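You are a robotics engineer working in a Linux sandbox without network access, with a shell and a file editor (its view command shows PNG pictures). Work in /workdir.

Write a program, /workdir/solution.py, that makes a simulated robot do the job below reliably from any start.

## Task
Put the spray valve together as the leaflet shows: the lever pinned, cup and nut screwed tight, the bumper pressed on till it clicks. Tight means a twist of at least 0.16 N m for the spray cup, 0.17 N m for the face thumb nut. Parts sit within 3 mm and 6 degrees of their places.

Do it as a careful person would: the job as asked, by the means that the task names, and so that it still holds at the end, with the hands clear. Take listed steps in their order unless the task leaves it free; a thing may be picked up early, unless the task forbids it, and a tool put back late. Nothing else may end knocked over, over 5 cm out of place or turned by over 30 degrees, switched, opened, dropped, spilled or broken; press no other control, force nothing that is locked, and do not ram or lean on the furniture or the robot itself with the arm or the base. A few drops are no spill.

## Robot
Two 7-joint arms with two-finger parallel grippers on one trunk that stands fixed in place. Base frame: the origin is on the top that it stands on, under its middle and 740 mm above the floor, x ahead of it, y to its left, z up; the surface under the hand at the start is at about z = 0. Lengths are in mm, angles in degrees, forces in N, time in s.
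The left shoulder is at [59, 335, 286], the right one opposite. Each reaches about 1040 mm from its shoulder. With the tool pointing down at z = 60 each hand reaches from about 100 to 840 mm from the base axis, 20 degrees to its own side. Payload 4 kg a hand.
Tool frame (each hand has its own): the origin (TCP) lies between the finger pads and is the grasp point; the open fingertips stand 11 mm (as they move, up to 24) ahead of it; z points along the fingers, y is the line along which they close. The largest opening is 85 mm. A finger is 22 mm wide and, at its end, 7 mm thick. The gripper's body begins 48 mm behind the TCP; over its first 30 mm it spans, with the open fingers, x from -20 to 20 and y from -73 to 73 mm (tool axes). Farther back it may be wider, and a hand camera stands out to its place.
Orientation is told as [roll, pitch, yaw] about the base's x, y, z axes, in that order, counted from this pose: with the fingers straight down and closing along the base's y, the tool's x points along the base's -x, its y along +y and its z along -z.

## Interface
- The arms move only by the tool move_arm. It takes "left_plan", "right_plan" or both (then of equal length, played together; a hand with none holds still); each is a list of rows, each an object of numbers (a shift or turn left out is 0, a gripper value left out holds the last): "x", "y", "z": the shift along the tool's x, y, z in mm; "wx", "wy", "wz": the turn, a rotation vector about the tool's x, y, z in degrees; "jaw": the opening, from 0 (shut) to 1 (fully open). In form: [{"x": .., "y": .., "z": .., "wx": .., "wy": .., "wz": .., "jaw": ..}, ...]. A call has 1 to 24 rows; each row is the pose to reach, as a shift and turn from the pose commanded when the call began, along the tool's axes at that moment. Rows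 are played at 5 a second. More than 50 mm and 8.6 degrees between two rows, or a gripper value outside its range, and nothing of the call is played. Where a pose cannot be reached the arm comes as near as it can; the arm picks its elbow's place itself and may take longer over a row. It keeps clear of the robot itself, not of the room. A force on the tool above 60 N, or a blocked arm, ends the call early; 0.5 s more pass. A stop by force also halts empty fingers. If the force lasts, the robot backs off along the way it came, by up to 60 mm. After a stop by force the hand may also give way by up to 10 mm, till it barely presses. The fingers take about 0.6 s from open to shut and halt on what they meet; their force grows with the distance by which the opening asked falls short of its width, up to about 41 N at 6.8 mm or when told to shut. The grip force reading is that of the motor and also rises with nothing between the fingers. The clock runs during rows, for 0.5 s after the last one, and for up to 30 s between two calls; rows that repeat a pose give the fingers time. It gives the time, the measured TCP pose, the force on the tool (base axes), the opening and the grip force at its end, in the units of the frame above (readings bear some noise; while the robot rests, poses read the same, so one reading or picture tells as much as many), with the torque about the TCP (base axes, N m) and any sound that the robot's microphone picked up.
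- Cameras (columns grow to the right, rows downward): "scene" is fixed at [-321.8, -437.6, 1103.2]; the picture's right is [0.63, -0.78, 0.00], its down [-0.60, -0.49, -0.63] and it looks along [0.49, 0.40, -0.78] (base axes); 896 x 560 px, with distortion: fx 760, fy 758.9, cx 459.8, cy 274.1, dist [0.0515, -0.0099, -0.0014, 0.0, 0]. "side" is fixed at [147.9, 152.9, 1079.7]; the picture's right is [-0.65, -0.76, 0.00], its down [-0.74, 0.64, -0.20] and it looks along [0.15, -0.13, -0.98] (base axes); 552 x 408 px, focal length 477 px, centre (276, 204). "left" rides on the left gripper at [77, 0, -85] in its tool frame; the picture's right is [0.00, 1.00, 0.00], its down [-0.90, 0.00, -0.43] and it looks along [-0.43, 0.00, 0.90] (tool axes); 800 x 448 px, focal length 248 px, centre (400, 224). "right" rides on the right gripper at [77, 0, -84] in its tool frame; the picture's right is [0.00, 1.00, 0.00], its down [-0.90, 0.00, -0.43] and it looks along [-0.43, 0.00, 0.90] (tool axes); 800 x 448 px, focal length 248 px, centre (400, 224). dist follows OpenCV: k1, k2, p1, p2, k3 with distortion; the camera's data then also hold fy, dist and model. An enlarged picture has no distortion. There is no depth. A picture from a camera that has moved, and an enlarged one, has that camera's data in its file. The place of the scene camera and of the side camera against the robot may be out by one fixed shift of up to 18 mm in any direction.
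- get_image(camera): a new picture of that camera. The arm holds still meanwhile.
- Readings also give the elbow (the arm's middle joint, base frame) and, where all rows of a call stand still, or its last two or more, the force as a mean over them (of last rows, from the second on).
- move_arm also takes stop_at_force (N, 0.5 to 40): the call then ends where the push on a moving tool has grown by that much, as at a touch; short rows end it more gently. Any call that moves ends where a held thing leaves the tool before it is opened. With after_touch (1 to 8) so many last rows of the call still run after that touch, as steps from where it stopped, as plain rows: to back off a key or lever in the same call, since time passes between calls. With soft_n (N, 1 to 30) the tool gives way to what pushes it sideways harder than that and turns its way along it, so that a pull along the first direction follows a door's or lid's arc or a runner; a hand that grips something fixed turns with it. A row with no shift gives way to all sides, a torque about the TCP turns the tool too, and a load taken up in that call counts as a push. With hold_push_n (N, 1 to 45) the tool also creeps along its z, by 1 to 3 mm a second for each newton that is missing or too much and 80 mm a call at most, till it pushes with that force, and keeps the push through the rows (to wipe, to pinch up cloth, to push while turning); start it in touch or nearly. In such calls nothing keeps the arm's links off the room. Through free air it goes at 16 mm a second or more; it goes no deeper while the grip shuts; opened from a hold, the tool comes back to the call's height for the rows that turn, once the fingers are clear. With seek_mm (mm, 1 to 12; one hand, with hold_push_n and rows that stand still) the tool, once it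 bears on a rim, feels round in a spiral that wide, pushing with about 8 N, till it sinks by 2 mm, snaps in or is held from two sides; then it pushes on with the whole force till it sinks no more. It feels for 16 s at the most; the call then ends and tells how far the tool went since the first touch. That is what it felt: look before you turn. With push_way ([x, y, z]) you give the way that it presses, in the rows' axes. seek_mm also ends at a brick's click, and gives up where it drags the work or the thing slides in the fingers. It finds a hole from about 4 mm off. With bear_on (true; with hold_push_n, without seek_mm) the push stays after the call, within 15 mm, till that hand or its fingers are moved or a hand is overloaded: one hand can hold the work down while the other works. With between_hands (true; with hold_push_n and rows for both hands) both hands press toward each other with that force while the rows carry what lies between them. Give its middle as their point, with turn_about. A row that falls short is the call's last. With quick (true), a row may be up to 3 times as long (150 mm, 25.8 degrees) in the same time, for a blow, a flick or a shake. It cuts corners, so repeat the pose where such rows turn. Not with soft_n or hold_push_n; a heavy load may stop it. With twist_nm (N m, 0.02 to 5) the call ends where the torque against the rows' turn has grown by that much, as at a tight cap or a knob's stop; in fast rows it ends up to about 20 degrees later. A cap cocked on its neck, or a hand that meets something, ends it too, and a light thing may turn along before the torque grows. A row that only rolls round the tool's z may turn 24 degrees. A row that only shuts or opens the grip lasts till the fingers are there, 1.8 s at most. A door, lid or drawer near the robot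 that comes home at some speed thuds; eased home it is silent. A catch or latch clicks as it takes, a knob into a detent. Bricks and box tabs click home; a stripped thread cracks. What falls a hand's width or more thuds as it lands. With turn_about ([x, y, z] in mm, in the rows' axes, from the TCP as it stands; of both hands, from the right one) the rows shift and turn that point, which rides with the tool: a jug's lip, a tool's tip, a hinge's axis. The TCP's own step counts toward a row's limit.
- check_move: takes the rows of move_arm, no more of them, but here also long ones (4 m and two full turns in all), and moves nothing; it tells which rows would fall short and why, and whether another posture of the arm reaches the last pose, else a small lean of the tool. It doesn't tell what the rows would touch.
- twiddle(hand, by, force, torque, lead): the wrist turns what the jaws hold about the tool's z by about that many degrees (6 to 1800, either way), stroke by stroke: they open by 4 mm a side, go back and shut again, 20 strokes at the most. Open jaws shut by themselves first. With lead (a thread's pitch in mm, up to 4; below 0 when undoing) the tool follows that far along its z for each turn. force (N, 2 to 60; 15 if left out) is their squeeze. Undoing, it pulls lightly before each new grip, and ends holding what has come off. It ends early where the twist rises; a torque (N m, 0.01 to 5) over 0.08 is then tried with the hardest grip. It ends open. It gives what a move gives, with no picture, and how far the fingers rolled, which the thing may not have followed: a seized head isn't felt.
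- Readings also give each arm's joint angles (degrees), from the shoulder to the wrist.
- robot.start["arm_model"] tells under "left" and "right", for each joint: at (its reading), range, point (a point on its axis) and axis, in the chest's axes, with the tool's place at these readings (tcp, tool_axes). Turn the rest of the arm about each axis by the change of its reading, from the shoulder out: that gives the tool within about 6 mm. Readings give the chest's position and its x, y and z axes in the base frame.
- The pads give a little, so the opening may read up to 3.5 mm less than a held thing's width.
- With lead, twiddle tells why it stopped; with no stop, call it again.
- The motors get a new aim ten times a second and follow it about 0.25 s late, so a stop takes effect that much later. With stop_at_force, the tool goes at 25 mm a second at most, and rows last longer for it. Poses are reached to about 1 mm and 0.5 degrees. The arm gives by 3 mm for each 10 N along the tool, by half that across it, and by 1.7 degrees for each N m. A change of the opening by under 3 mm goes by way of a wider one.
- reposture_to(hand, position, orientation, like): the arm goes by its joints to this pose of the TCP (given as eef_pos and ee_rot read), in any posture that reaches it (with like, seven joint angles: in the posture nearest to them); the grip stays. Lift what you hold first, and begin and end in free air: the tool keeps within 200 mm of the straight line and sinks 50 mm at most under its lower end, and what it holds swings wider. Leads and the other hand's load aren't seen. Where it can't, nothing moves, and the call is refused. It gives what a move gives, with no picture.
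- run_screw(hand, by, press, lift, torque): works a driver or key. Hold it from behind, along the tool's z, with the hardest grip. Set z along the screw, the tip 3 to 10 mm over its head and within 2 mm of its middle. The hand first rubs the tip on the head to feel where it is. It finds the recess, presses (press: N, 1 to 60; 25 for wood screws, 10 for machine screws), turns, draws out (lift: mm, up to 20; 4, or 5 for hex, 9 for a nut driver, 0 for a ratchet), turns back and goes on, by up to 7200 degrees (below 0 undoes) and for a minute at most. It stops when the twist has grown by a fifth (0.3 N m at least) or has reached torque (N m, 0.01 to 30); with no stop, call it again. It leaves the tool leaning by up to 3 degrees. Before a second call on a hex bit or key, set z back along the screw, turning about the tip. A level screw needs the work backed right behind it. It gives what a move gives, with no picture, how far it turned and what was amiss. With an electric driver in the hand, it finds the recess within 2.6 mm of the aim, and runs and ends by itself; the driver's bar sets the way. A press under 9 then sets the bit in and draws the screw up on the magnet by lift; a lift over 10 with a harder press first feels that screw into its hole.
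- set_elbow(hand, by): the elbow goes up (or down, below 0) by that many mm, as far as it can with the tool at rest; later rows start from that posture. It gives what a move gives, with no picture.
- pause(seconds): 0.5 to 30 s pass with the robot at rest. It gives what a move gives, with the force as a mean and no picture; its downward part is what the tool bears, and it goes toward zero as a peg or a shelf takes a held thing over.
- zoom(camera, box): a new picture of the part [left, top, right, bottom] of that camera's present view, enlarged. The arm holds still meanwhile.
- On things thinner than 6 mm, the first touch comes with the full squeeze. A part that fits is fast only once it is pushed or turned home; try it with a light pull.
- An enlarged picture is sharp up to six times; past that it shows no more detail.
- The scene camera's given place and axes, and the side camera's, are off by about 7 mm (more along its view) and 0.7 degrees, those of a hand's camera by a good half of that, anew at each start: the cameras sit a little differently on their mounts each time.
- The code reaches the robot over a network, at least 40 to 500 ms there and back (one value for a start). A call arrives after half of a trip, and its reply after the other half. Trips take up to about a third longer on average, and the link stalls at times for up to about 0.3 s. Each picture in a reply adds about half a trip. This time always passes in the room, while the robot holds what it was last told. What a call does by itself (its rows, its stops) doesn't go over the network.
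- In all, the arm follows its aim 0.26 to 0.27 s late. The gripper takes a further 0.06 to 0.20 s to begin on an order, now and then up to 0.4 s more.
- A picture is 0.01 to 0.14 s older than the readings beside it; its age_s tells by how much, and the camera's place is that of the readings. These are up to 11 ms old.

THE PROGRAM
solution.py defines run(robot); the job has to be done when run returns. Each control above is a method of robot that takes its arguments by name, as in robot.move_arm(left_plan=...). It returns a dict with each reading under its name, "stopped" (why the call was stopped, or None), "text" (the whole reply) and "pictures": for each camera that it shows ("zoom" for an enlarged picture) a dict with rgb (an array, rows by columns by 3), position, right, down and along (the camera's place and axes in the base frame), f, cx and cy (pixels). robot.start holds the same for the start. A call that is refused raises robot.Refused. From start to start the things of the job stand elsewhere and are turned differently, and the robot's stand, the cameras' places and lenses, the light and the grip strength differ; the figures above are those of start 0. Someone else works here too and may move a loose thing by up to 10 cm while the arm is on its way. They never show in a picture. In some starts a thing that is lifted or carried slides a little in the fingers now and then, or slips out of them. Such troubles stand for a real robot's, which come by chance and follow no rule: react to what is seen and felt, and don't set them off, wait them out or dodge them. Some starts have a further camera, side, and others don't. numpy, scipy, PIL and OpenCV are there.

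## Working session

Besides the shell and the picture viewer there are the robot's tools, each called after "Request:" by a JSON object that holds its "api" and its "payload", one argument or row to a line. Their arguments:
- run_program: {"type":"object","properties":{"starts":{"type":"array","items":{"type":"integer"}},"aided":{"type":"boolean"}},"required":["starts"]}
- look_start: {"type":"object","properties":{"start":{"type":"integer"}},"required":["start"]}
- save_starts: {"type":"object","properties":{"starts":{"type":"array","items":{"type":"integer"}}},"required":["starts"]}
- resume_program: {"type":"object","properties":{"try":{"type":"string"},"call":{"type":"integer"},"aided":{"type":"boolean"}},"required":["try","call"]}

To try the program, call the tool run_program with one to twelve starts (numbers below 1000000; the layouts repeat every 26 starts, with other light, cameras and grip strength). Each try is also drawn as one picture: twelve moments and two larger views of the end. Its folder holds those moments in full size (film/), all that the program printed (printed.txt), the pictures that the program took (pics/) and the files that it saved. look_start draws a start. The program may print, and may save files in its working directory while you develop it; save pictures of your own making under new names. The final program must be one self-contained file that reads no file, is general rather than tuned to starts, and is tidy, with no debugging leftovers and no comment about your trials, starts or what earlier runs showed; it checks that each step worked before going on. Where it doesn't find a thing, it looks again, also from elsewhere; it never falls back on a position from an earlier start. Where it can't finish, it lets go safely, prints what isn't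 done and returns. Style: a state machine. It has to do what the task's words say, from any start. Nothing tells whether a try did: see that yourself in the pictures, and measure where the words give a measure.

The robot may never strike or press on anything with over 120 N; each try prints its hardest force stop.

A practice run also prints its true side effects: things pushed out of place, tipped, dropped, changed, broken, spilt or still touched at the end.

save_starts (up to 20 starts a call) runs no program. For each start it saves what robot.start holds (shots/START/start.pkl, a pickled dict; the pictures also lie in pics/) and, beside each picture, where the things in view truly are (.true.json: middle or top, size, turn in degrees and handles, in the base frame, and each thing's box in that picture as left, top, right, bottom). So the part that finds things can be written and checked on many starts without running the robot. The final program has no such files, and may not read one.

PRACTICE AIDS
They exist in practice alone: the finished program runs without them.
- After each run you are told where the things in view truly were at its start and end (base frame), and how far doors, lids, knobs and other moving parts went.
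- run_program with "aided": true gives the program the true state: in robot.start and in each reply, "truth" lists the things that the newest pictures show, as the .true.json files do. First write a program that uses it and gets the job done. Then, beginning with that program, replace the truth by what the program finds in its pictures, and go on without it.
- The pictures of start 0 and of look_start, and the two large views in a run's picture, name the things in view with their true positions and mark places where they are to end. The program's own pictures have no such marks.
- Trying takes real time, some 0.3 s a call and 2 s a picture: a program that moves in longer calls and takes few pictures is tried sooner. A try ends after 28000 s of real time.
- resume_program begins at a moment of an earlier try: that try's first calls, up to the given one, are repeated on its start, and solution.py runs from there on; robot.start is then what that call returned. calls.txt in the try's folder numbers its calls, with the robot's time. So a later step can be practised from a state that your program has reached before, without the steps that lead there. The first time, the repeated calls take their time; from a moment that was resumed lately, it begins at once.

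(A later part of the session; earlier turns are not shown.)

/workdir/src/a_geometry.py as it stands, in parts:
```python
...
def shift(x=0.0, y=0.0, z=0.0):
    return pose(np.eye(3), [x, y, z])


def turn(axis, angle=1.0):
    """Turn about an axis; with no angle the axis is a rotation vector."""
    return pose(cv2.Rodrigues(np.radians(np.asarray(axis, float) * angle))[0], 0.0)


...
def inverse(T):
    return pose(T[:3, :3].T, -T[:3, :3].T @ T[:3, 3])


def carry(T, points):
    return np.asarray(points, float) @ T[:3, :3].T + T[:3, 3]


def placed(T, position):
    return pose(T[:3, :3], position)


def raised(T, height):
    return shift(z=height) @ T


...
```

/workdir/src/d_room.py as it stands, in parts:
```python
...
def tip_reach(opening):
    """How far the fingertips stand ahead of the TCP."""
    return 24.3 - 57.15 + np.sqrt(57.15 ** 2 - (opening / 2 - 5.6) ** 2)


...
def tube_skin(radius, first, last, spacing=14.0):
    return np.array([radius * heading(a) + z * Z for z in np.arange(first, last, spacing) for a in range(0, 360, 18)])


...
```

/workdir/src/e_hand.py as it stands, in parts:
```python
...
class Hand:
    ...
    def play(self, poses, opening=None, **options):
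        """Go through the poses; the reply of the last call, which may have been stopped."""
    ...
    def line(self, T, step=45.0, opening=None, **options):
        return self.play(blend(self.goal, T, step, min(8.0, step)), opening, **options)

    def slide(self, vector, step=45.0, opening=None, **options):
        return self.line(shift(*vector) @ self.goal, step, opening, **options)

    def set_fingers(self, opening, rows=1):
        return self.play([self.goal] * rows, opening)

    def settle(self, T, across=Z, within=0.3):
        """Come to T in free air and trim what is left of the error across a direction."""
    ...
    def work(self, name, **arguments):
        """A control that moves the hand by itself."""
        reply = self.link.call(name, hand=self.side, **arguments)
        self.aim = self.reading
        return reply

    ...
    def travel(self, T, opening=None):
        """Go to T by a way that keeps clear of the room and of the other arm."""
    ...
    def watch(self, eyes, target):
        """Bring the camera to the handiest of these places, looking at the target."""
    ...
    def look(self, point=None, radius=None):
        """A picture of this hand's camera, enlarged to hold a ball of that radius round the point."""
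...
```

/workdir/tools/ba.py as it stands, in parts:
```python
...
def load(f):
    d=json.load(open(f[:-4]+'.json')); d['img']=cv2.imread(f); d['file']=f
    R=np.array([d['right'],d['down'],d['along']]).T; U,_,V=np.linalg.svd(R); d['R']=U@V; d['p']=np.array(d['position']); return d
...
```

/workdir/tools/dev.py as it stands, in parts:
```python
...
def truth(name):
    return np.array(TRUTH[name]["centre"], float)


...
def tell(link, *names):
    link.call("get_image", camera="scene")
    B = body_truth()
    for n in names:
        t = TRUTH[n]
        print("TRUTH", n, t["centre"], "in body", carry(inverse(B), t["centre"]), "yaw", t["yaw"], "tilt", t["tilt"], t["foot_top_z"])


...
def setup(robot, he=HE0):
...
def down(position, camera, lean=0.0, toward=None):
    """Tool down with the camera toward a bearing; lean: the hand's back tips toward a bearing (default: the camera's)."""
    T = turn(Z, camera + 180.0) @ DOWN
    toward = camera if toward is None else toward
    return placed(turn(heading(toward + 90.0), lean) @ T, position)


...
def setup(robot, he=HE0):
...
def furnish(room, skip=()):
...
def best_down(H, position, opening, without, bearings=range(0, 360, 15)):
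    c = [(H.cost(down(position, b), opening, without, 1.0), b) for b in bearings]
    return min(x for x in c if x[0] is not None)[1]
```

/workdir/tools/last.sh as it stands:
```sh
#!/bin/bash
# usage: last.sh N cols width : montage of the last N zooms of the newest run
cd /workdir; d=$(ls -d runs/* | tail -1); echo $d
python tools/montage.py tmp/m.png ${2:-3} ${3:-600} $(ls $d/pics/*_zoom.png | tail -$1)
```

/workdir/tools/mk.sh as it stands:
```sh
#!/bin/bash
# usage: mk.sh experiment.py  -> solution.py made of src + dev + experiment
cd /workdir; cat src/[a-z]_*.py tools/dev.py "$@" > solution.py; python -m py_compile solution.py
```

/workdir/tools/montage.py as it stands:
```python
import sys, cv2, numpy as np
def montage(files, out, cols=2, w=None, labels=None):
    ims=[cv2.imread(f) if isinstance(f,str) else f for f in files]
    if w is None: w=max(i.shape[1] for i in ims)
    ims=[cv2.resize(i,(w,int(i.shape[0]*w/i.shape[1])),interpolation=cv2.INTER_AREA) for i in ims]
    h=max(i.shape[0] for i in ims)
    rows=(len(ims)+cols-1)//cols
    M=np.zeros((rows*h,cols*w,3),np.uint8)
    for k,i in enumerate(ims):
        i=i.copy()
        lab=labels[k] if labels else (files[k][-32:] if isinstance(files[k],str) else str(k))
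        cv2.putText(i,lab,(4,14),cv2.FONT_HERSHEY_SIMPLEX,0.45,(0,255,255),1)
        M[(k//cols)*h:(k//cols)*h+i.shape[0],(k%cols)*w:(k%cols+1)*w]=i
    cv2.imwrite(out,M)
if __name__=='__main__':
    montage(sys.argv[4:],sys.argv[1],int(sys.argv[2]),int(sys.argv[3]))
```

```bash
cd /workdir && grep -E "^#|TRUTH|TEXT" runs/028_start0/printed.txt | cut -c1-330; tools/last.sh 6 3 600
```

```text
#1 get_image scene
TRUTH body [330.0, 126.0, 90.0] in body [ 0.  0. 90.] yaw 0.0 tilt 0 [0.0, 180.0]
#2 rp r  p=[388.4, -360.7, 320.3] r=[0.1, -0.1, -178.1] F=[0.6, -0.3, -0.4] M=[-0.03, -0.01, -0.04] w=85.4 g=0 q=[-66, 12, -72, 99, 12, 77, -7] t=374 (2.2s)
#3 rp r  p=[345.6, 49.1, 238.0] r=[40.5, -41.5, 53.0] F=[-0.1, 0.0, 0.8] M=[-0.01, 0.04, 0.01] w=85.4 g=0 q=[0, 29, -29, 115, -61, 47, -87] t=379 (5.9s)
#4 zoom right
#5 mv l3  p=[331.0, 126.6, 211.7] r=[0.0, -0.2, -120.0] F=[-1.0, -0.5, -2.1] M=[-0.02, -0.02, 0.0] w=53.3 g=41 q=[34, 11, -1, 113, 0, 55, -96] t=380 (1.4s)
#6 zoom left
#7 zoom right
#8 mv l11 {'stop_at_force': 5} p=[331.0, 126.6, 208.6] r=[0.0, -0.2, -120.0] F=[1.0, 0.2, -2.3] M=[0.03, 0.01, 0.0] w=53.3 g=41 q=[34, 11, -1, 113, 0, 55, -96] t=382 (2.0s) STOP: stopped in row 5 (left hand): the force on the tool changed by as much as was asked
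#9 zoom right
#10 get_image scene
TRUTH cup [331.0, 127.0, 203.0] in body [  1.   1. 203.] yaw -22.0 tilt 0 [180.0, 227.0]
#11 twiddle l {'by': 360, 'lead': 1.5, 'torque': 0.22} p=[342.1, 142.5, 219.7] r=[-2.3, -0.1, 136.1] F=[0.7, 1.0, -0.2] M=[0.03, -0.06, 0.06] w=17.5 g=41 q=[21, 10, -17, 112, 6, 57, 2] t=400 (21.5s) STOP: the grip shut on nothing
    TEXT: fingers rolled: 71.0 | strokes: 2 | stopped: the grip shut on nothing
#12 zoom right
#13 get_image scene
TRUTH cup [355.0, 148.0, 188.0] in body [ 25.  22. 188.] yaw -55.0 tilt 62 [144.0, 233.0]
TRUTH body [330.0, 126.0, 90.0] in body [ 0.  0. 90.] yaw 0.0 tilt 0 [0.0, 180.0]
#14 twiddle l {'by': 360, 'lead': 1.5, 'torque': 0.22} p=[351.8, 134.8, 233.4] r=[-1.6, -1.7, 96.2] F=[0.0, -1.0, -0.5] M=[0.05, -0.02, 0.0] w=0.0 g=33 q=[-3, 16, -48, 108, 16, 62, 31] t=427 (30.3s) STOP: the grip shut on nothing
    TEXT: heard: thud | fingers rolled: 220.0 | strokes: 2 | stopped: the grip shut on nothing
#15 zoom right
#16 get_image scene
TRUTH cup [335.0, 293.0, 23.0] in body [  5. 167.  23.] yaw 78.0 tilt 0 [0.0, 46.0]
TRUTH body [330.0, 126.0, 90.0] in body [ 0.  0. 90.] yaw 0.0 tilt 0 [0.0, 180.0]
runs/028_start0
```

View /workdir/tmp/m.png

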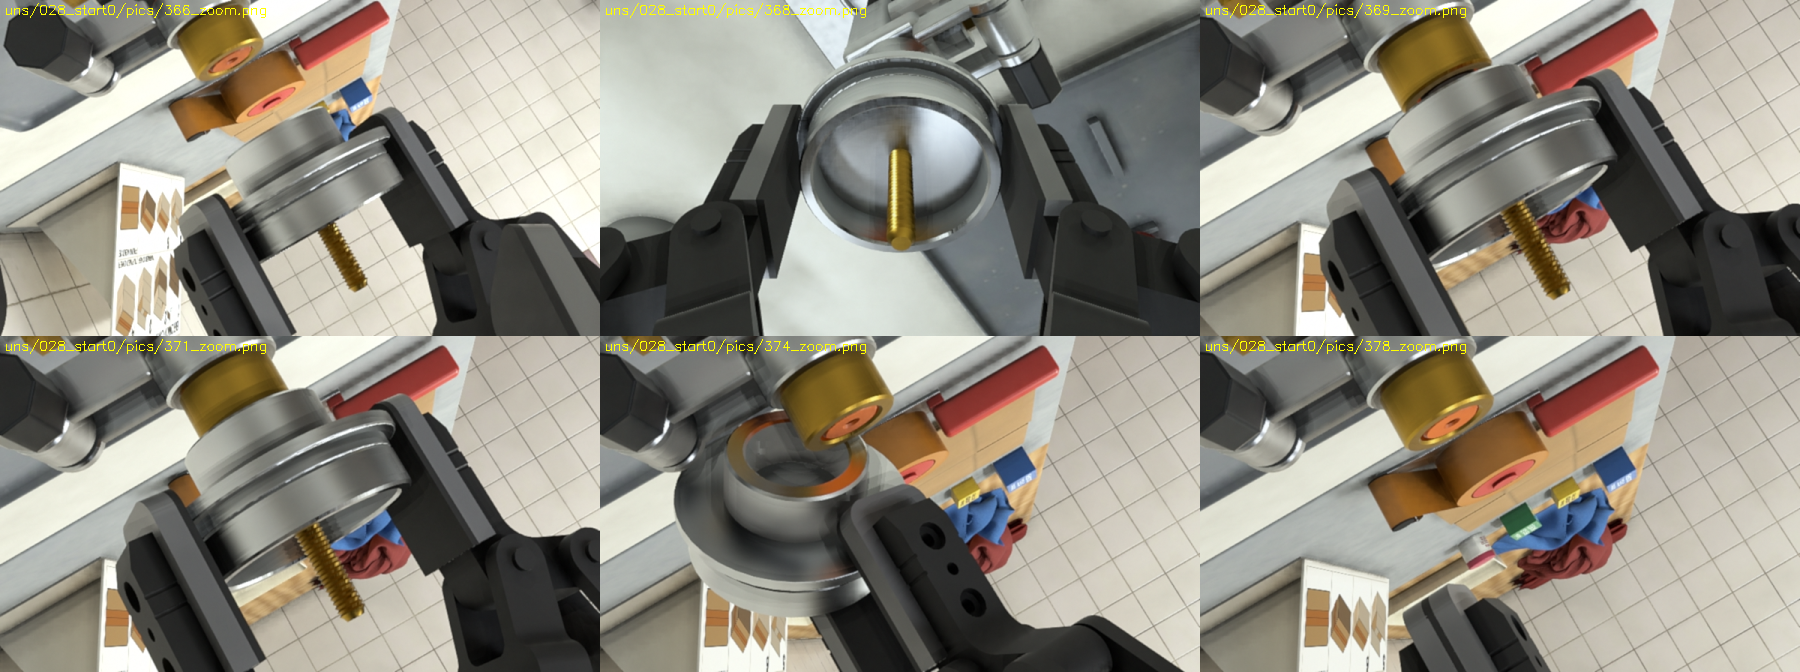

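```bash
cd /workdir && tail -22 runs/028_start0/calls.txt | tr '\n' ';'; cat > exp/e12.py <<'EOF'

def run(robot):
    link, L, R = setup(robot)
    B2 = shift(330.4, 126.3)
    furnish(L.room, ["cup"])
    top = carry(B2, [0, 0, 190])
    R.play([R.goal @ shift(z=-40)])
    L.play([L.goal @ turn(Z, -20 * k) for k in (1, 2, 3)])
    L.play([L.goal] * 3, hold_push_n=6, seek_mm=3)
    R.look(top + 5 * Z, 30)
    tell(link, "cup")
    for k in range(6):
        L.play([L.goal @ turn(Z, 16 * k) for k in (1, 2, 3)], hold_push_n=6, twist_nm=0.25)
        tell(link, "cup")
    R.look(top + 5 * Z, 30)
    L.slide([0, 0, 2], 1, stop_at_force=4)
    tell(link, "cup", "body")
EOF
tools/mk.sh exp/e12.py
```

```text
305 364.4 s reposture_to;306 365.6 s reposture_to;307 368.4 s reposture_to;308 371.7 s reposture_to;309 371.7 s get_image;310 371.8 s get_image;311 371.9 s get_image;312 374.3 s reposture_to;313 379.1 s reposture_to;314 379.2 s zoom;315 380.4 s move_arm;316 380.4 s zoom;317 380.5 s zoom;318 382.1 s move_arm;319 382.1 s zoom;320 382.2 s get_image;321 400.1 s twiddle;322 400.1 s zoom;323 400.2 s get_image;324 426.6 s twiddle;325 426.6 s zoom;326 426.7 s get_image;
```

Request:
{"api": "resume_program", "payload": {
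  "try": "028_start0",
  "call": 317,
  "aided": true
}}

```text
start 0: the program ran to its end; ended at 402 s after 22 calls; force stops 0; side effects: sprayer cup is still touched; picture: runs/029_start0/film.png
truly, at the start (base frame, mm): spray valve body middle [421.0, 144.0, 90.0], turned 163.0 degrees; hold-open ring middle [414.0, 519.0, 15.0], turned -91.0 degrees; valve cartridge middle [291.0, 403.0, 19.0], turned -1.0 degrees; squeeze lever middle [358.0, -79.0, 20.0], turned -90.0 degrees; pivot pin middle [299.0, 510.0, 18.0], turned -91.0 degrees; mesh strainer middle [502.0, 287.0, 7.0], turned 71.0 degrees; flow restrictor middle [541.0, 225.0, 5.0], turned 80.0 degrees; face gasket middle [380.0, -190.0, 15.0], turned -90.0 degrees; spray face middle [261.0, 35.0, 6.0], turned -53.0 degrees; spray cup middle [274.0, -230.0, 27.0], turned -7.0 degrees; face thumb nut middle [490.0, -33.0, 12.0], turned -107.0 degrees; rubber bumper middle [510.0, 381.0, 15.0], turned -46.0 degrees; spray valve leaflet middle [672.0, 149.0, 133.0], turned -90.0 degrees; grey parts tray middle [390.0, -135.0, 7.0], turned -90.0 degrees; grey parts tray middle [383.0, 459.0, 9.0], turned -91.0 degrees
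truly, at the end (base frame, mm): spray valve body middle [330.0, 126.0, 90.0], turned 0.0 degrees; hold-open ring middle [329.0, 126.0, 22.0], turned -124.0 degrees; valve cartridge middle [353.0, 127.0, 130.0], turned 145.0 degrees; squeeze lever middle [377.0, 126.0, 104.0], turned 0.0 degrees; pivot pin middle [369.0, 120.0, 158.0], turned 0.0 degrees; face gasket middle [380.0, -190.0, 15.0], turned -90.0 degrees; spray face middle [261.0, 35.0, 6.0], turned -53.0 degrees; spray cup middle [330.0, 126.0, 194.0], turned 110.0 degrees; face thumb nut middle [490.0, -33.0, 12.0], turned -107.0 degrees; rubber bumper middle [510.0, 381.0, 15.0], turned -46.0 degrees; grey parts tray middle [390.0, -135.0, 7.0], turned -90.0 degrees; spray valve leaflet middle [672.0, 149.0, 133.0], turned -90.0 degrees; grey parts tray middle [383.0, 459.0, 9.0], turned -91.0 degrees
] w=53.1 g=40 q=[69, 13, 39, 115, -10, 54, -144] t=390 (12.9s) STOP: stopped in row 3 (left hand): it sank and bears again, or is held from two sides
    TEXT: the left tool went since the first touch: [0.0, 0.0, 0.0]
#4 zoom right
#5 get_image scene
TRUTH cup [330.0, 126.0, 195.0] in body [  0.   0. 195.] yaw 38.0 tilt 0 [172.0, 218.0]
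#6 mv l3 {'hold_push_n': 6, 'twist_nm': 0.25} p=[330.1, 126.1, 200.7] r=[0.0, 0.0, -108.2] F=[-1.0, 2.0, 2.7] M=[0.02, 0.02, 0.0] w=53.1 g=40 q=[61, 12, 29, 115, -7, 53, -99] t=392 (3.7s)
#7 get_image scene
TRUTH cup [330.0, 126.0, 195.0] in body [  0.   0. 195.] yaw -10.0 tilt 0 [172.0, 218.0]
#8 mv l3 {'hold_push_n': 6, 'twist_nm': 0.25} p=[330.0, 126.2, 200.5] r=[0.0, 0.0, -156.0] F=[-0.6, 2.0, 2.6] M=[0.0, 0.01, 0.04] w=53.1 g=41 q=[53, 11, 20, 115, -5, 53, -54] t=394 (3.1s)
#9 get_image scene
TRUTH cup [330.0, 126.0, 195.0] in body [  0.   0. 195.] yaw -58.0 tilt 0 [172.0, 218.0]
#10 mv l3 {'hold_push_n': 6, 'twist_nm': 0.25} p=[330.1, 126.4, 200.4] r=[0.0, 0.0, 155.8] F=[-0.7, 1.2, 2.5] M=[0.01, 0.06, 0.0] w=53.1 g=41 q=[46, 11, 11, 115, -2, 53, -9] t=395 (4.0s)
#11 get_image scene
TRUTH cup [330.0, 126.0, 195.0] in body [  0.   0. 195.] yaw -106.0 tilt 0 [172.0, 218.0]
#12 mv l3 {'hold_push_n': 6, 'twist_nm': 0.25} p=[330.2, 126.6, 200.2] r=[-0.1, 0.1, 107.8] F=[-0.4, 0.1, 3.3] M=[-0.02, 0.02, 0.04] w=53.1 g=41 q=[39, 11, 3, 115, 0, 53, 36] t=397 (3.9s)
#13 get_image scene
TRUTH cup [330.0, 126.0, 194.0] in body [  0.   0. 194.] yaw -154.0 tilt 0 [171.0, 217.0]
#14 mv l3 {'hold_push_n': 6, 'twist_nm': 0.25} p=[330.4, 126.6, 200.0] r=[-0.1, 0.1, 59.8] F=[-1.1, 0.5, 5.8] M=[0.04, 0.03, 0.01] w=53.1 g=40 q=[32, 12, -5, 114, 1, 53, 82] t=399 (3.3s)
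#15 get_image scene
TRUTH cup [330.0, 126.0, 194.0] in body [  0.   0. 194.] yaw 158.0 tilt 0 [171.0, 217.0]
#16 mv l3 {'hold_push_n': 6, 'twist_nm': 0.25} p=[330.7, 126.5, 199.8] r=[-0.1, 0.1, 11.9] F=[0.2, 0.3, 4.1] M=[0.03, 0.01, 0.02] w=53.1 g=41 q=[24, 12, -14, 114, 3, 53, 127] t=401 (3.1s)
#17 get_image scene
TRUTH cup [330.0, 126.0, 194.0] in body [  0.   0. 194.] yaw 110.0 tilt 0 [171.0, 217.0]
#18 zoom right
#19 mv l2 {'stop_at_force': 4} p=[330.7, 126.5, 199.8] r=[-0.1, 0.1, 11.9] F=[0.4, -1.1, -2.3] M=[0.02, 0.02, -0.04] w=53.1 g=40 q=[24, 12, -14, 114, 3, 53, 127] t=402 (1.6s)
#20 get_image scene
TRUTH cup [330.0, 126.0, 194.0] in body [  0.   0. 194.] yaw 110.0 tilt 0 [171.0, 217.0]
TRUTH body [330.0, 126.0, 90.0] in body [ 0.  0. 90.] yaw 0.0 tilt 0 [0.0, 180.0]
```

```bash
cd /workdir && d=$(ls -d runs/* | tail -1); grep -E "^#|TRUTH|TEXT|Error" $d/printed.txt | grep -v get_image | cut -c1-400; tools/last.sh 2 2 700
```

```text
#1 mv r1  p=[354.5, 17.4, 260.5] r=[40.3, -41.5, 53.0] F=[-0.5, -0.3, -1.0] M=[-0.02, 0.03, 0.02] w=85.4 g=0 q=[-4, 26, -27, 114, -57, 53, -90] t=382 (1.1s)
#2 mv l3  p=[330.1, 125.7, 212.1] r=[-0.1, 0.0, -60.2] F=[-0.5, -0.2, -1.4] M=[-0.01, 0.0, 0.0] w=53.1 g=41 q=[70, 12, 40, 114, -9, 56, -145] t=383 (2.1s)
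#3 mv l3 {'hold_push_n': 6, 'seek_mm': 3} p=[330.3, 126.2, 200.9] r=[0.0, 0.0, -60.2] F=[0.2, -0.4, -2.5] M=[-0.04, 0.0, 0.0] w=53.1 g=40 q=[69, 13, 39, 115, -10, 54, -144] t=390 (12.9s) STOP: stopped in row 3 (left hand): it sank and bears again, or is held from two sides
    TEXT: the left tool went since the first touch: [0.0, 0.0, 0.0]
#4 zoom right
TRUTH cup [330.0, 126.0, 195.0] in body [  0.   0. 195.] yaw 38.0 tilt 0 [172.0, 218.0]
#6 mv l3 {'hold_push_n': 6, 'twist_nm': 0.25} p=[330.1, 126.1, 200.7] r=[0.0, 0.0, -108.2] F=[-1.0, 2.0, 2.7] M=[0.02, 0.02, 0.0] w=53.1 g=40 q=[61, 12, 29, 115, -7, 53, -99] t=392 (3.7s)
TRUTH cup [330.0, 126.0, 195.0] in body [  0.   0. 195.] yaw -10.0 tilt 0 [172.0, 218.0]
#8 mv l3 {'hold_push_n': 6, 'twist_nm': 0.25} p=[330.0, 126.2, 200.5] r=[0.0, 0.0, -156.0] F=[-0.6, 2.0, 2.6] M=[0.0, 0.01, 0.04] w=53.1 g=41 q=[53, 11, 20, 115, -5, 53, -54] t=394 (3.1s)
TRUTH cup [330.0, 126.0, 195.0] in body [  0.   0. 195.] yaw -58.0 tilt 0 [172.0, 218.0]
#10 mv l3 {'hold_push_n': 6, 'twist_nm': 0.25} p=[330.1, 126.4, 200.4] r=[0.0, 0.0, 155.8] F=[-0.7, 1.2, 2.5] M=[0.01, 0.06, 0.0] w=53.1 g=41 q=[46, 11, 11, 115, -2, 53, -9] t=395 (4.0s)
TRUTH cup [330.0, 126.0, 195.0] in body [  0.   0. 195.] yaw -106.0 tilt 0 [172.0, 218.0]
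#12 mv l3 {'hold_push_n': 6, 'twist_nm': 0.25} p=[330.2, 126.6, 200.2] r=[-0.1, 0.1, 107.8] F=[-0.4, 0.1, 3.3] M=[-0.02, 0.02, 0.04] w=53.1 g=41 q=[39, 11, 3, 115, 0, 53, 36] t=397 (3.9s)
TRUTH cup [330.0, 126.0, 194.0] in body [  0.   0. 194.] yaw -154.0 tilt 0 [171.0, 217.0]
#14 mv l3 {'hold_push_n': 6, 'twist_nm': 0.25} p=[330.4, 126.6, 200.0] r=[-0.1, 0.1, 59.8] F=[-1.1, 0.5, 5.8] M=[0.04, 0.03, 0.01] w=53.1 g=40 q=[32, 12, -5, 114, 1, 53, 82] t=399 (3.3s)
TRUTH cup [330.0, 126.0, 194.0] in body [  0.   0. 194.] yaw 158.0 tilt 0 [171.0, 217.0]
#16 mv l3 {'hold_push_n': 6, 'twist_nm': 0.25} p=[330.7, 126.5, 199.8] r=[-0.1, 0.1, 11.9] F=[0.2, 0.3, 4.1] M=[0.03, 0.01, 0.02] w=53.1 g=41 q=[24, 12, -14, 114, 3, 53, 127] t=401 (3.1s)
TRUTH cup [330.0, 126.0, 194.0] in body [  0.   0. 194.] yaw 110.0 tilt 0 [171.0, 217.0]
#18 zoom right
#19 mv l2 {'stop_at_force': 4} p=[330.7, 126.5, 199.8] r=[-0.1, 0.1, 11.9] F=[0.4, -1.1, -2.3] M=[0.02, 0.02, -0.04] w=53.1 g=40 q=[24, 12, -14, 114, 3, 53, 127] t=402 (1.6s)
TRUTH cup [330.0, 126.0, 194.0] in body [  0.   0. 194.] yaw 110.0 tilt 0 [171.0, 217.0]
TRUTH body [330.0, 126.0, 90.0] in body [ 0.  0. 90.] yaw 0.0 tilt 0 [0.0, 180.0]
runs/029_start0
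```

```bash
cd /workdir && tail -3 runs/029_start0/calls.txt | tr '\n' ';'; cat > exp/e13.py <<'EOF'

def run(robot):
    link, L, R = setup(robot)
    B2 = shift(330.4, 126.3)
    top = carry(B2, [0, 0, 190])
    for k in range(3):
        r = L.work("twiddle", by=1080, lead=1.4, torque=0.24)
        tell(link, "cup", "body")
        if "twist" in str(r["stopped"]) or "tight" in str(r["stopped"]): break
    print({k: v for k, v in r.items() if not k.startswith(("left", "right", "truth", "text", "chest"))})
    R.look(top + 0 * Z, 35)
    L.set_fingers(0)
    L.play([L.goal @ turn(Z, 2 * k) for k in range(1, 11)], twist_nm=0.3)
    tell(link, "cup", "body")
    L.set_fingers(75)
    L.slide([0, 0, 50])
    R.look(top + 5 * Z, 35); L.look(top, 35)
EOF
tools/mk.sh exp/e13.py
```

```text
337 401.3 s zoom;338 402.3 s move_arm;339 402.4 s get_image;
```

Request:
{"api": "resume_program", "payload": {
  "try": "029_start0",
  "call": 339,
  "aided": true
}}

```text
start 0: the program ran to its end; ended at 484 s after 12 calls; force stops 0; side effects: none; picture: runs/030_start0/film.png
truly, at the start (base frame, mm): spray valve body middle [421.0, 144.0, 90.0], turned 163.0 degrees; hold-open ring middle [414.0, 519.0, 15.0], turned -91.0 degrees; valve cartridge middle [291.0, 403.0, 19.0], turned -1.0 degrees; squeeze lever middle [358.0, -79.0, 20.0], turned -90.0 degrees; pivot pin middle [299.0, 510.0, 18.0], turned -91.0 degrees; mesh strainer middle [502.0, 287.0, 7.0], turned 71.0 degrees; flow restrictor middle [541.0, 225.0, 5.0], turned 80.0 degrees; face gasket middle [380.0, -190.0, 15.0], turned -90.0 degrees; spray face middle [261.0, 35.0, 6.0], turned -53.0 degrees; spray cup middle [274.0, -230.0, 27.0], turned -7.0 degrees; face thumb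 nut middle [490.0, -33.0, 12.0], turned -107.0 degrees; rubber bumper middle [510.0, 381.0, 15.0], turned -46.0 degrees; spray valve leaflet middle [672.0, 149.0, 133.0], turned -90.0 degrees; grey parts tray middle [390.0, -135.0, 7.0], turned -90.0 degrees; grey parts tray middle [383.0, 459.0, 9.0], turned -91.0 degrees
truly, at the end (base frame, mm): spray valve body middle [330.0, 127.0, 90.0], turned 0.0 degrees; hold-open ring middle [329.0, 126.0, 22.0], turned -125.0 degrees; valve cartridge middle [353.0, 127.0, 130.0], turned -141.0 degrees; squeeze lever middle [377.0, 126.0, 104.0], turned 0.0 degrees; pivot pin middle [368.0, 120.0, 158.0], turned 0.0 degrees; face gasket middle [380.0, -190.0, 15.0], turned -90.0 degrees; spray face middle [261.0, 35.0, 6.0], turned -53.0 degrees; spray cup middle [330.0, 127.0, 191.0], turned 39.0 degrees; face thumb nut middle [490.0, -33.0, 12.0], turned -107.0 degrees; rubber bumper middle [510.0, 381.0, 15.0], turned -46.0 degrees; grey parts tray middle [390.0, -135.0, 7.0], turned -90.0 degrees; spray valve leaflet middle [672.0, 149.0, 133.0], turned -90.0 degrees; grey parts tray middle [383.0, 459.0, 9.0], turned -91.0 degrees
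#1 twiddle l {'by': 1080, 'lead': 1.4, 'torque': 0.24} p=[330.6, 126.7, 197.0] r=[0.3, -0.1, 123.3] F=[0.4, 0.7, 0.2] M=[-0.02, 0.02, -0.01] w=67.1 g=0 q=[25, 12, -13, 114, 3, 52, 16] t=479 (120.0s) STOP: the twist at the wrist rose to the torque asked for
    TEXT: fingers rolled: 763.0 | strokes: 7 | stopped: the twist at the wrist rose to the torque asked for
#2 get_image scene
TRUTH cup [330.0, 127.0, 191.0] in body [  0.   0. 191.] yaw 43.0 tilt 0 [168.0, 214.0]
TRUTH body [330.0, 127.0, 90.0] in body [ 0.  0. 90.] yaw 0.0 tilt 0 [0.0, 180.0]
{'stopped': 'the twist at the wrist rose to the torque asked for', 'time_s': 478.8, 'stops so far': 1, 'fingers rolled': 763.0, 'strokes': 7, 'pictures': {}}
#3 zoom right
#4 mv l1  p=[330.6, 126.7, 197.1] r=[0.3, -0.1, 123.3] F=[0.7, -1.1, -0.3] M=[0.0, 0.0, 0.03] w=53.1 g=41 q=[25, 12, -13, 114, 3, 53, 16] t=481 (2.8s)
#5 mv l10 {'twist_nm': 0.3} p=[330.6, 126.7, 197.1] r=[0.3, -0.1, 120.0] F=[0.2, -0.8, 0.1] M=[-0.02, -0.03, -0.24] w=53.1 g=41 q=[24, 13, -14, 114, 3, 53, 19] t=482 (3.0s) STOP: stopped in row 3 (left hand): the torque grew by the amount asked
#6 get_image scene
TRUTH cup [330.0, 127.0, 191.0] in body [  0.   0. 191.] yaw 39.0 tilt 0 [168.0, 214.0]
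TRUTH body [330.0, 127.0, 90.0] in body [ 0.  0. 90.] yaw 0.0 tilt 0 [0.0, 180.0]
#7 mv l1  p=[330.6, 126.7, 197.0] r=[0.3, -0.1, 120.5] F=[0.2, 0.0, 0.1] M=[-0.01, 0.02, -0.01] w=75.1 g=0 q=[24, 13, -13, 114, 3, 53, 18] t=483 (1.6s)
#8 mv l2  p=[329.9, 126.3, 246.8] r=[0.3, 0.1, 120.5] F=[1.1, 0.2, -0.6] M=[0.01, 0.02, 0.02] w=75.1 g=0 q=[24, 8, -14, 109, 2, 62, 20] t=484 (0.8s)
#9 zoom right
#10 zoom left
```

```bash
cd /workdir && d=$(ls -d runs/* | tail -1); grep -E "^#|TRUTH|TEXT|Error|^\{" $d/printed.txt | grep -v get_image | cut -c1-400; tools/last.sh 3 3 600
```

```text
#1 twiddle l {'by': 1080, 'lead': 1.4, 'torque': 0.24} p=[330.6, 126.7, 197.0] r=[0.3, -0.1, 123.3] F=[0.4, 0.7, 0.2] M=[-0.02, 0.02, -0.01] w=67.1 g=0 q=[25, 12, -13, 114, 3, 52, 16] t=479 (120.0s) STOP: the twist at the wrist rose to the torque asked for
    TEXT: fingers rolled: 763.0 | strokes: 7 | stopped: the twist at the wrist rose to the torque asked for
TRUTH cup [330.0, 127.0, 191.0] in body [  0.   0. 191.] yaw 43.0 tilt 0 [168.0, 214.0]
TRUTH body [330.0, 127.0, 90.0] in body [ 0.  0. 90.] yaw 0.0 tilt 0 [0.0, 180.0]
{'stopped': 'the twist at the wrist rose to the torque asked for', 'time_s': 478.8, 'stops so far': 1, 'fingers rolled': 763.0, 'strokes': 7, 'pictures': {}}
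#3 zoom right
#4 mv l1  p=[330.6, 126.7, 197.1] r=[0.3, -0.1, 123.3] F=[0.7, -1.1, -0.3] M=[0.0, 0.0, 0.03] w=53.1 g=41 q=[25, 12, -13, 114, 3, 53, 16] t=481 (2.8s)
#5 mv l10 {'twist_nm': 0.3} p=[330.6, 126.7, 197.1] r=[0.3, -0.1, 120.0] F=[0.2, -0.8, 0.1] M=[-0.02, -0.03, -0.24] w=53.1 g=41 q=[24, 13, -14, 114, 3, 53, 19] t=482 (3.0s) STOP: stopped in row 3 (left hand): the torque grew by the amount asked
TRUTH cup [330.0, 127.0, 191.0] in body [  0.   0. 191.] yaw 39.0 tilt 0 [168.0, 214.0]
TRUTH body [330.0, 127.0, 90.0] in body [ 0.  0. 90.] yaw 0.0 tilt 0 [0.0, 180.0]
#7 mv l1  p=[330.6, 126.7, 197.0] r=[0.3, -0.1, 120.5] F=[0.2, 0.0, 0.1] M=[-0.01, 0.02, -0.01] w=75.1 g=0 q=[24, 13, -13, 114, 3, 53, 18] t=483 (1.6s)
#8 mv l2  p=[329.9, 126.3, 246.8] r=[0.3, 0.1, 120.5] F=[1.1, 0.2, -0.6] M=[0.01, 0.02, 0.02] w=75.1 g=0 q=[24, 8, -14, 109, 2, 62, 20] t=484 (0.8s)
#9 zoom right
#10 zoom left
runs/030_start0
```

```bash
cd /workdir && tail -2 runs/030_start0/calls.txt | tr '\n' ';'; cat > exp/e14.py <<'EOF'

def fetch(H, name, foot, tips, width, radius, height):
    c = truth(name)
    z = foot + tips + tip_reach(width)
    b = best_down(H, [c[0], c[1], z], width + 16, [name])
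    P = down([c[0], c[1], z], b)
    H.travel(raised(P, 45), width + 16)
    H.look(c, radius + 10)
    H.line(raised(P, 6), 15, stop_at_force=5)
    H.settle(P, across=np.zeros(3))
    H.set_fingers(0)
    held = inverse(H.pose) @ shift(c[0], c[1], foot)
    held[1, 3] = 0
    furnish(H.room, [name, "cup"])
    H.slide([0, 0, 30], 10)
    H.look(carry(H.pose @ held, [0, 0, height / 2]), radius + 10)
    H.load = carry(held, tube_skin(radius, 0, height + 1, height))
    return held


def over(H, held, B2, z, off=(0, 0, 0)):
    b = best_down(H, carry(B2, [0, 0, 290]), 47, [])
    return lambda h: placed(down([0, 0, 0], b), carry(B2, [0, 0, z + h]) + off - carry(down([0, 0, 0], b), held[:3, 3]))


def run(robot):
    link, L, R = setup(robot)
    B2 = shift(330.3, 126.5)
    tell(link, "body")
    furnish(L.room)
    top = carry(B2, [0, 0, 198])
    L.watch([carry(B2, [0, 190, 265]), carry(B2, [-60, 180, 265]), carry(B2, [60, 180, 265])], top)
    L.look(top, 40)
    held = fetch(R, "gasket", 12, 3.0, 40, 20, 6)
    at = over(R, held, B2, 198)
    R.travel(at(45))
    R.line(at(20), 10)
    R.look(top + 10 * Z, 40); L.look(top + 5 * Z, 35)
    R.settle(at(2))
    R.look(top + 5 * Z, 32); L.look(top + 5 * Z, 35)
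    R.slide([0, 0, -7], 1.5, stop_at_force=4)
    L.look(top + 5 * Z, 35)
    tell(link, "gasket")
    R.set_fingers(48)
    R.load = R.load[:0]
    R.slide([0, 0, 30])
    R.look(top, 32)
    tell(link, "gasket")
    held = fetch(R, "face", 0, 6.0, 40, 20, 11)
    at = over(R, held, B2, 214)
    R.travel(at(30))
    R.settle(at(3))
    R.look(top + 20 * Z, 35); L.look(top + 10 * Z, 35)
    R.slide([0, 0, -26], 2, stop_at_force=4)
    R.look(top + 5 * Z, 35); L.look(top + 10 * Z, 35)
    tell(link, "face")
EOF
tools/mk.sh exp/e14.py
```

```text
350 484.1 s zoom;351 484.2 s zoom;
```

Request:
{"api": "resume_program", "payload": {
  "try": "030_start0",
  "call": 351,
  "aided": true
}}

```text
start 0: the program ran to its end; ended at 546 s after 64 calls; force stops 0; side effects: sprayer face is still touched; picture: runs/031_start0/film.png
truly, at the start (base frame, mm): spray valve body middle [421.0, 144.0, 90.0], turned 163.0 degrees; hold-open ring middle [414.0, 519.0, 15.0], turned -91.0 degrees; valve cartridge middle [291.0, 403.0, 19.0], turned -1.0 degrees; squeeze lever middle [358.0, -79.0, 20.0], turned -90.0 degrees; pivot pin middle [299.0, 510.0, 18.0], turned -91.0 degrees; mesh strainer middle [502.0, 287.0, 7.0], turned 71.0 degrees; flow restrictor middle [541.0, 225.0, 5.0], turned 80.0 degrees; face gasket middle [380.0, -190.0, 15.0], turned -90.0 degrees; spray face middle [261.0, 35.0, 6.0], turned -53.0 degrees; spray cup middle [274.0, -230.0, 27.0], turned -7.0 degrees; face thumb nut middle [490.0, -33.0, 12.0], turned -107.0 degrees; rubber bumper middle [510.0, 381.0, 15.0], turned -46.0 degrees; spray valve leaflet middle [672.0, 149.0, 133.0], turned -90.0 degrees; grey parts tray middle [390.0, -135.0, 7.0], turned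 -90.0 degrees; grey parts tray middle [383.0, 459.0, 9.0], turned -91.0 degrees
truly, at the end (base frame, mm): spray valve body middle [330.0, 127.0, 90.0], turned 0.0 degrees; hold-open ring middle [329.0, 126.0, 22.0], turned -125.0 degrees; valve cartridge middle [353.0, 127.0, 130.0], turned -151.0 degrees; squeeze lever middle [377.0, 126.0, 104.0], turned 0.0 degrees; pivot pin middle [368.0, 120.0, 158.0], turned 0.0 degrees; face gasket middle [330.0, 126.0, 190.0], turned -90.0 degrees; spray face middle [330.0, 127.0, 198.0], turned -38.0 degrees; spray cup middle [330.0, 127.0, 191.0], turned 39.0 degrees; face thumb nut middle [490.0, -33.0, 12.0], turned -107.0 degrees; rubber bumper middle [510.0, 381.0, 15.0], turned -46.0 degrees; grey parts tray middle [390.0, -135.0, 7.0], turned -90.0 degrees; spray valve leaflet middle [672.0, 149.0, 133.0], turned -90.0 degrees; grey parts tray middle [383.0, 459.0, 9.0], turned -91.0 degrees
g=0 q=[77, 40, 23, 112, -28, 32, -154] t=528 (0.7s)
#43 mv r1  p=[259.8, 35.1, 28.7] r=[0.1, 0.1, 60.0] F=[-0.4, 0.3, 1.3] M=[-0.03, 0.0, 0.0] w=56.9 g=0 q=[77, 40, 23, 112, -28, 32, -154] t=529 (0.7s)
#44 mv r1  p=[261.4, 35.1, 28.8] r=[0.1, 0.1, 60.0] F=[0.1, -0.6, 0.7] M=[0.0, 0.02, 0.01] w=56.9 g=0 q=[76, 40, 23, 112, -28, 32, -154] t=529 (0.6s)
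#45 mv r1  p=[260.5, 35.9, 28.5] r=[0.1, 0.1, 60.0] F=[0.0, 0.9, 0.7] M=[-0.01, -0.01, -0.02] w=56.9 g=0 q=[77, 40, 23, 112, -28, 32, -154] t=530 (0.7s)
#46 mv r1  p=[259.8, 35.1, 29.2] r=[0.1, 0.0, 60.0] F=[0.3, -0.5, -0.3] M=[0.02, 0.0, 0.01] w=56.9 g=0 q=[77, 40, 23, 112, -28, 32, -154] t=531 (0.6s)
#47 mv r1  p=[259.8, 35.0, 29.3] r=[0.1, 0.0, 60.0] F=[-0.1, -0.2, -0.3] M=[-0.02, -0.02, -0.01] w=39.5 g=41 q=[77, 40, 23, 112, -28, 32, -154] t=532 (1.2s)
#48 mv r3  p=[260.2, 34.9, 58.8] r=[0.1, 0.0, 60.0] F=[-0.3, -0.4, -1.1] M=[0.01, -0.02, -0.01] w=39.5 g=41 q=[79, 36, 25, 111, -25, 37, -156] t=533 (1.6s)
#49 zoom right
#50 rp r  p=[260.4, 35.0, 228.6] r=[0.0, 0.0, 60.0] F=[0.2, -0.1, 0.5] M=[0.04, -0.02, 0.0] w=39.5 g=41 q=[86, 20, 34, 99, -12, 63, -167] t=536 (3.5s)
#51 rp r  p=[329.2, 126.1, 272.4] r=[-0.1, 0.1, 74.9] F=[-0.5, 0.0, -0.1] M=[0.02, 0.0, -0.02] w=39.5 g=41 q=[72, 32, 24, 70, -12, 79, -154] t=538 (2.7s)
#52 mv r2  p=[330.1, 126.2, 246.4] r=[-0.2, 0.1, 74.9] F=[-0.2, -0.6, 0.6] M=[0.0, 0.02, 0.02] w=39.5 g=41 q=[72, 33, 23, 73, -13, 75, -154] t=539 (1.3s)
#53 mv r1  p=[330.1, 125.9, 246.2] r=[-0.2, 0.1, 74.9] F=[-0.2, -0.3, 0.5] M=[-0.02, -0.02, -0.01] w=39.5 g=40 q=[72, 33, 23, 73, -13, 75, -154] t=540 (1.2s)
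#54 mv r1  p=[330.1, 125.9, 246.2] r=[-0.2, 0.1, 74.9] F=[0.6, 0.1, -0.6] M=[-0.02, -0.04, 0.04] w=39.5 g=41 q=[72, 33, 23, 73, -13, 75, -154] t=541 (0.9s)
#55 mv r1  p=[328.6, 126.2, 246.2] r=[-0.2, 0.1, 74.9] F=[0.0, 0.3, 0.3] M=[0.0, 0.02, 0.02] w=39.5 g=41 q=[73, 33, 23, 73, -13, 75, -154] t=542 (1.0s)
#56 mv r1  p=[329.4, 126.5, 246.1] r=[-0.2, 0.1, 74.9] F=[0.3, 0.1, -0.5] M=[0.01, 0.02, 0.0] w=39.5 g=40 q=[72, 33, 23, 73, -13, 75, -154] t=542 (1.0s)
#57 zoom right
#58 zoom left
#59 mv r13 {'stop_at_force': 4} p=[329.4, 126.4, 222.0] r=[-0.2, 0.1, 74.9] F=[0.6, -0.3, -0.2] M=[0.02, -0.02, -0.01] w=39.5 g=41 q=[72, 34, 23, 76, -13, 71, -153] t=546 (5.9s) STOP: stopped in row 13 (right hand): the force on the tool changed by as much as was asked
#60 zoom right
#61 zoom left
#62 get_image scene
TRUTH face [330.0, 127.0, 198.0] in body [  0.   0. 198.] yaw -38.0 tilt 0 [193.0, 204.0]
```

```bash
cd /workdir && cat > tools/pr.sh <<'EOF'
#!/bin/bash
cd /workdir; d=$(ls -d runs/* | tail -1); echo $d $(tail -1 $d/calls.txt); grep -vE "get_image|^(time_s|left_|right_|chest|stops so|strokes|fingers rolled|stopped:)" $d/printed.txt | sed -e 's/, /,/g' -e "s/stopped in row \([0-9]*\) ([a-z]* hand): the force on the tool changed.*/row \1 force/" | cut -c1-${2:-260} | tail -${1:-80}
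EOF
tools/last.sh 14 4 480
```

```text
runs/031_start0
```

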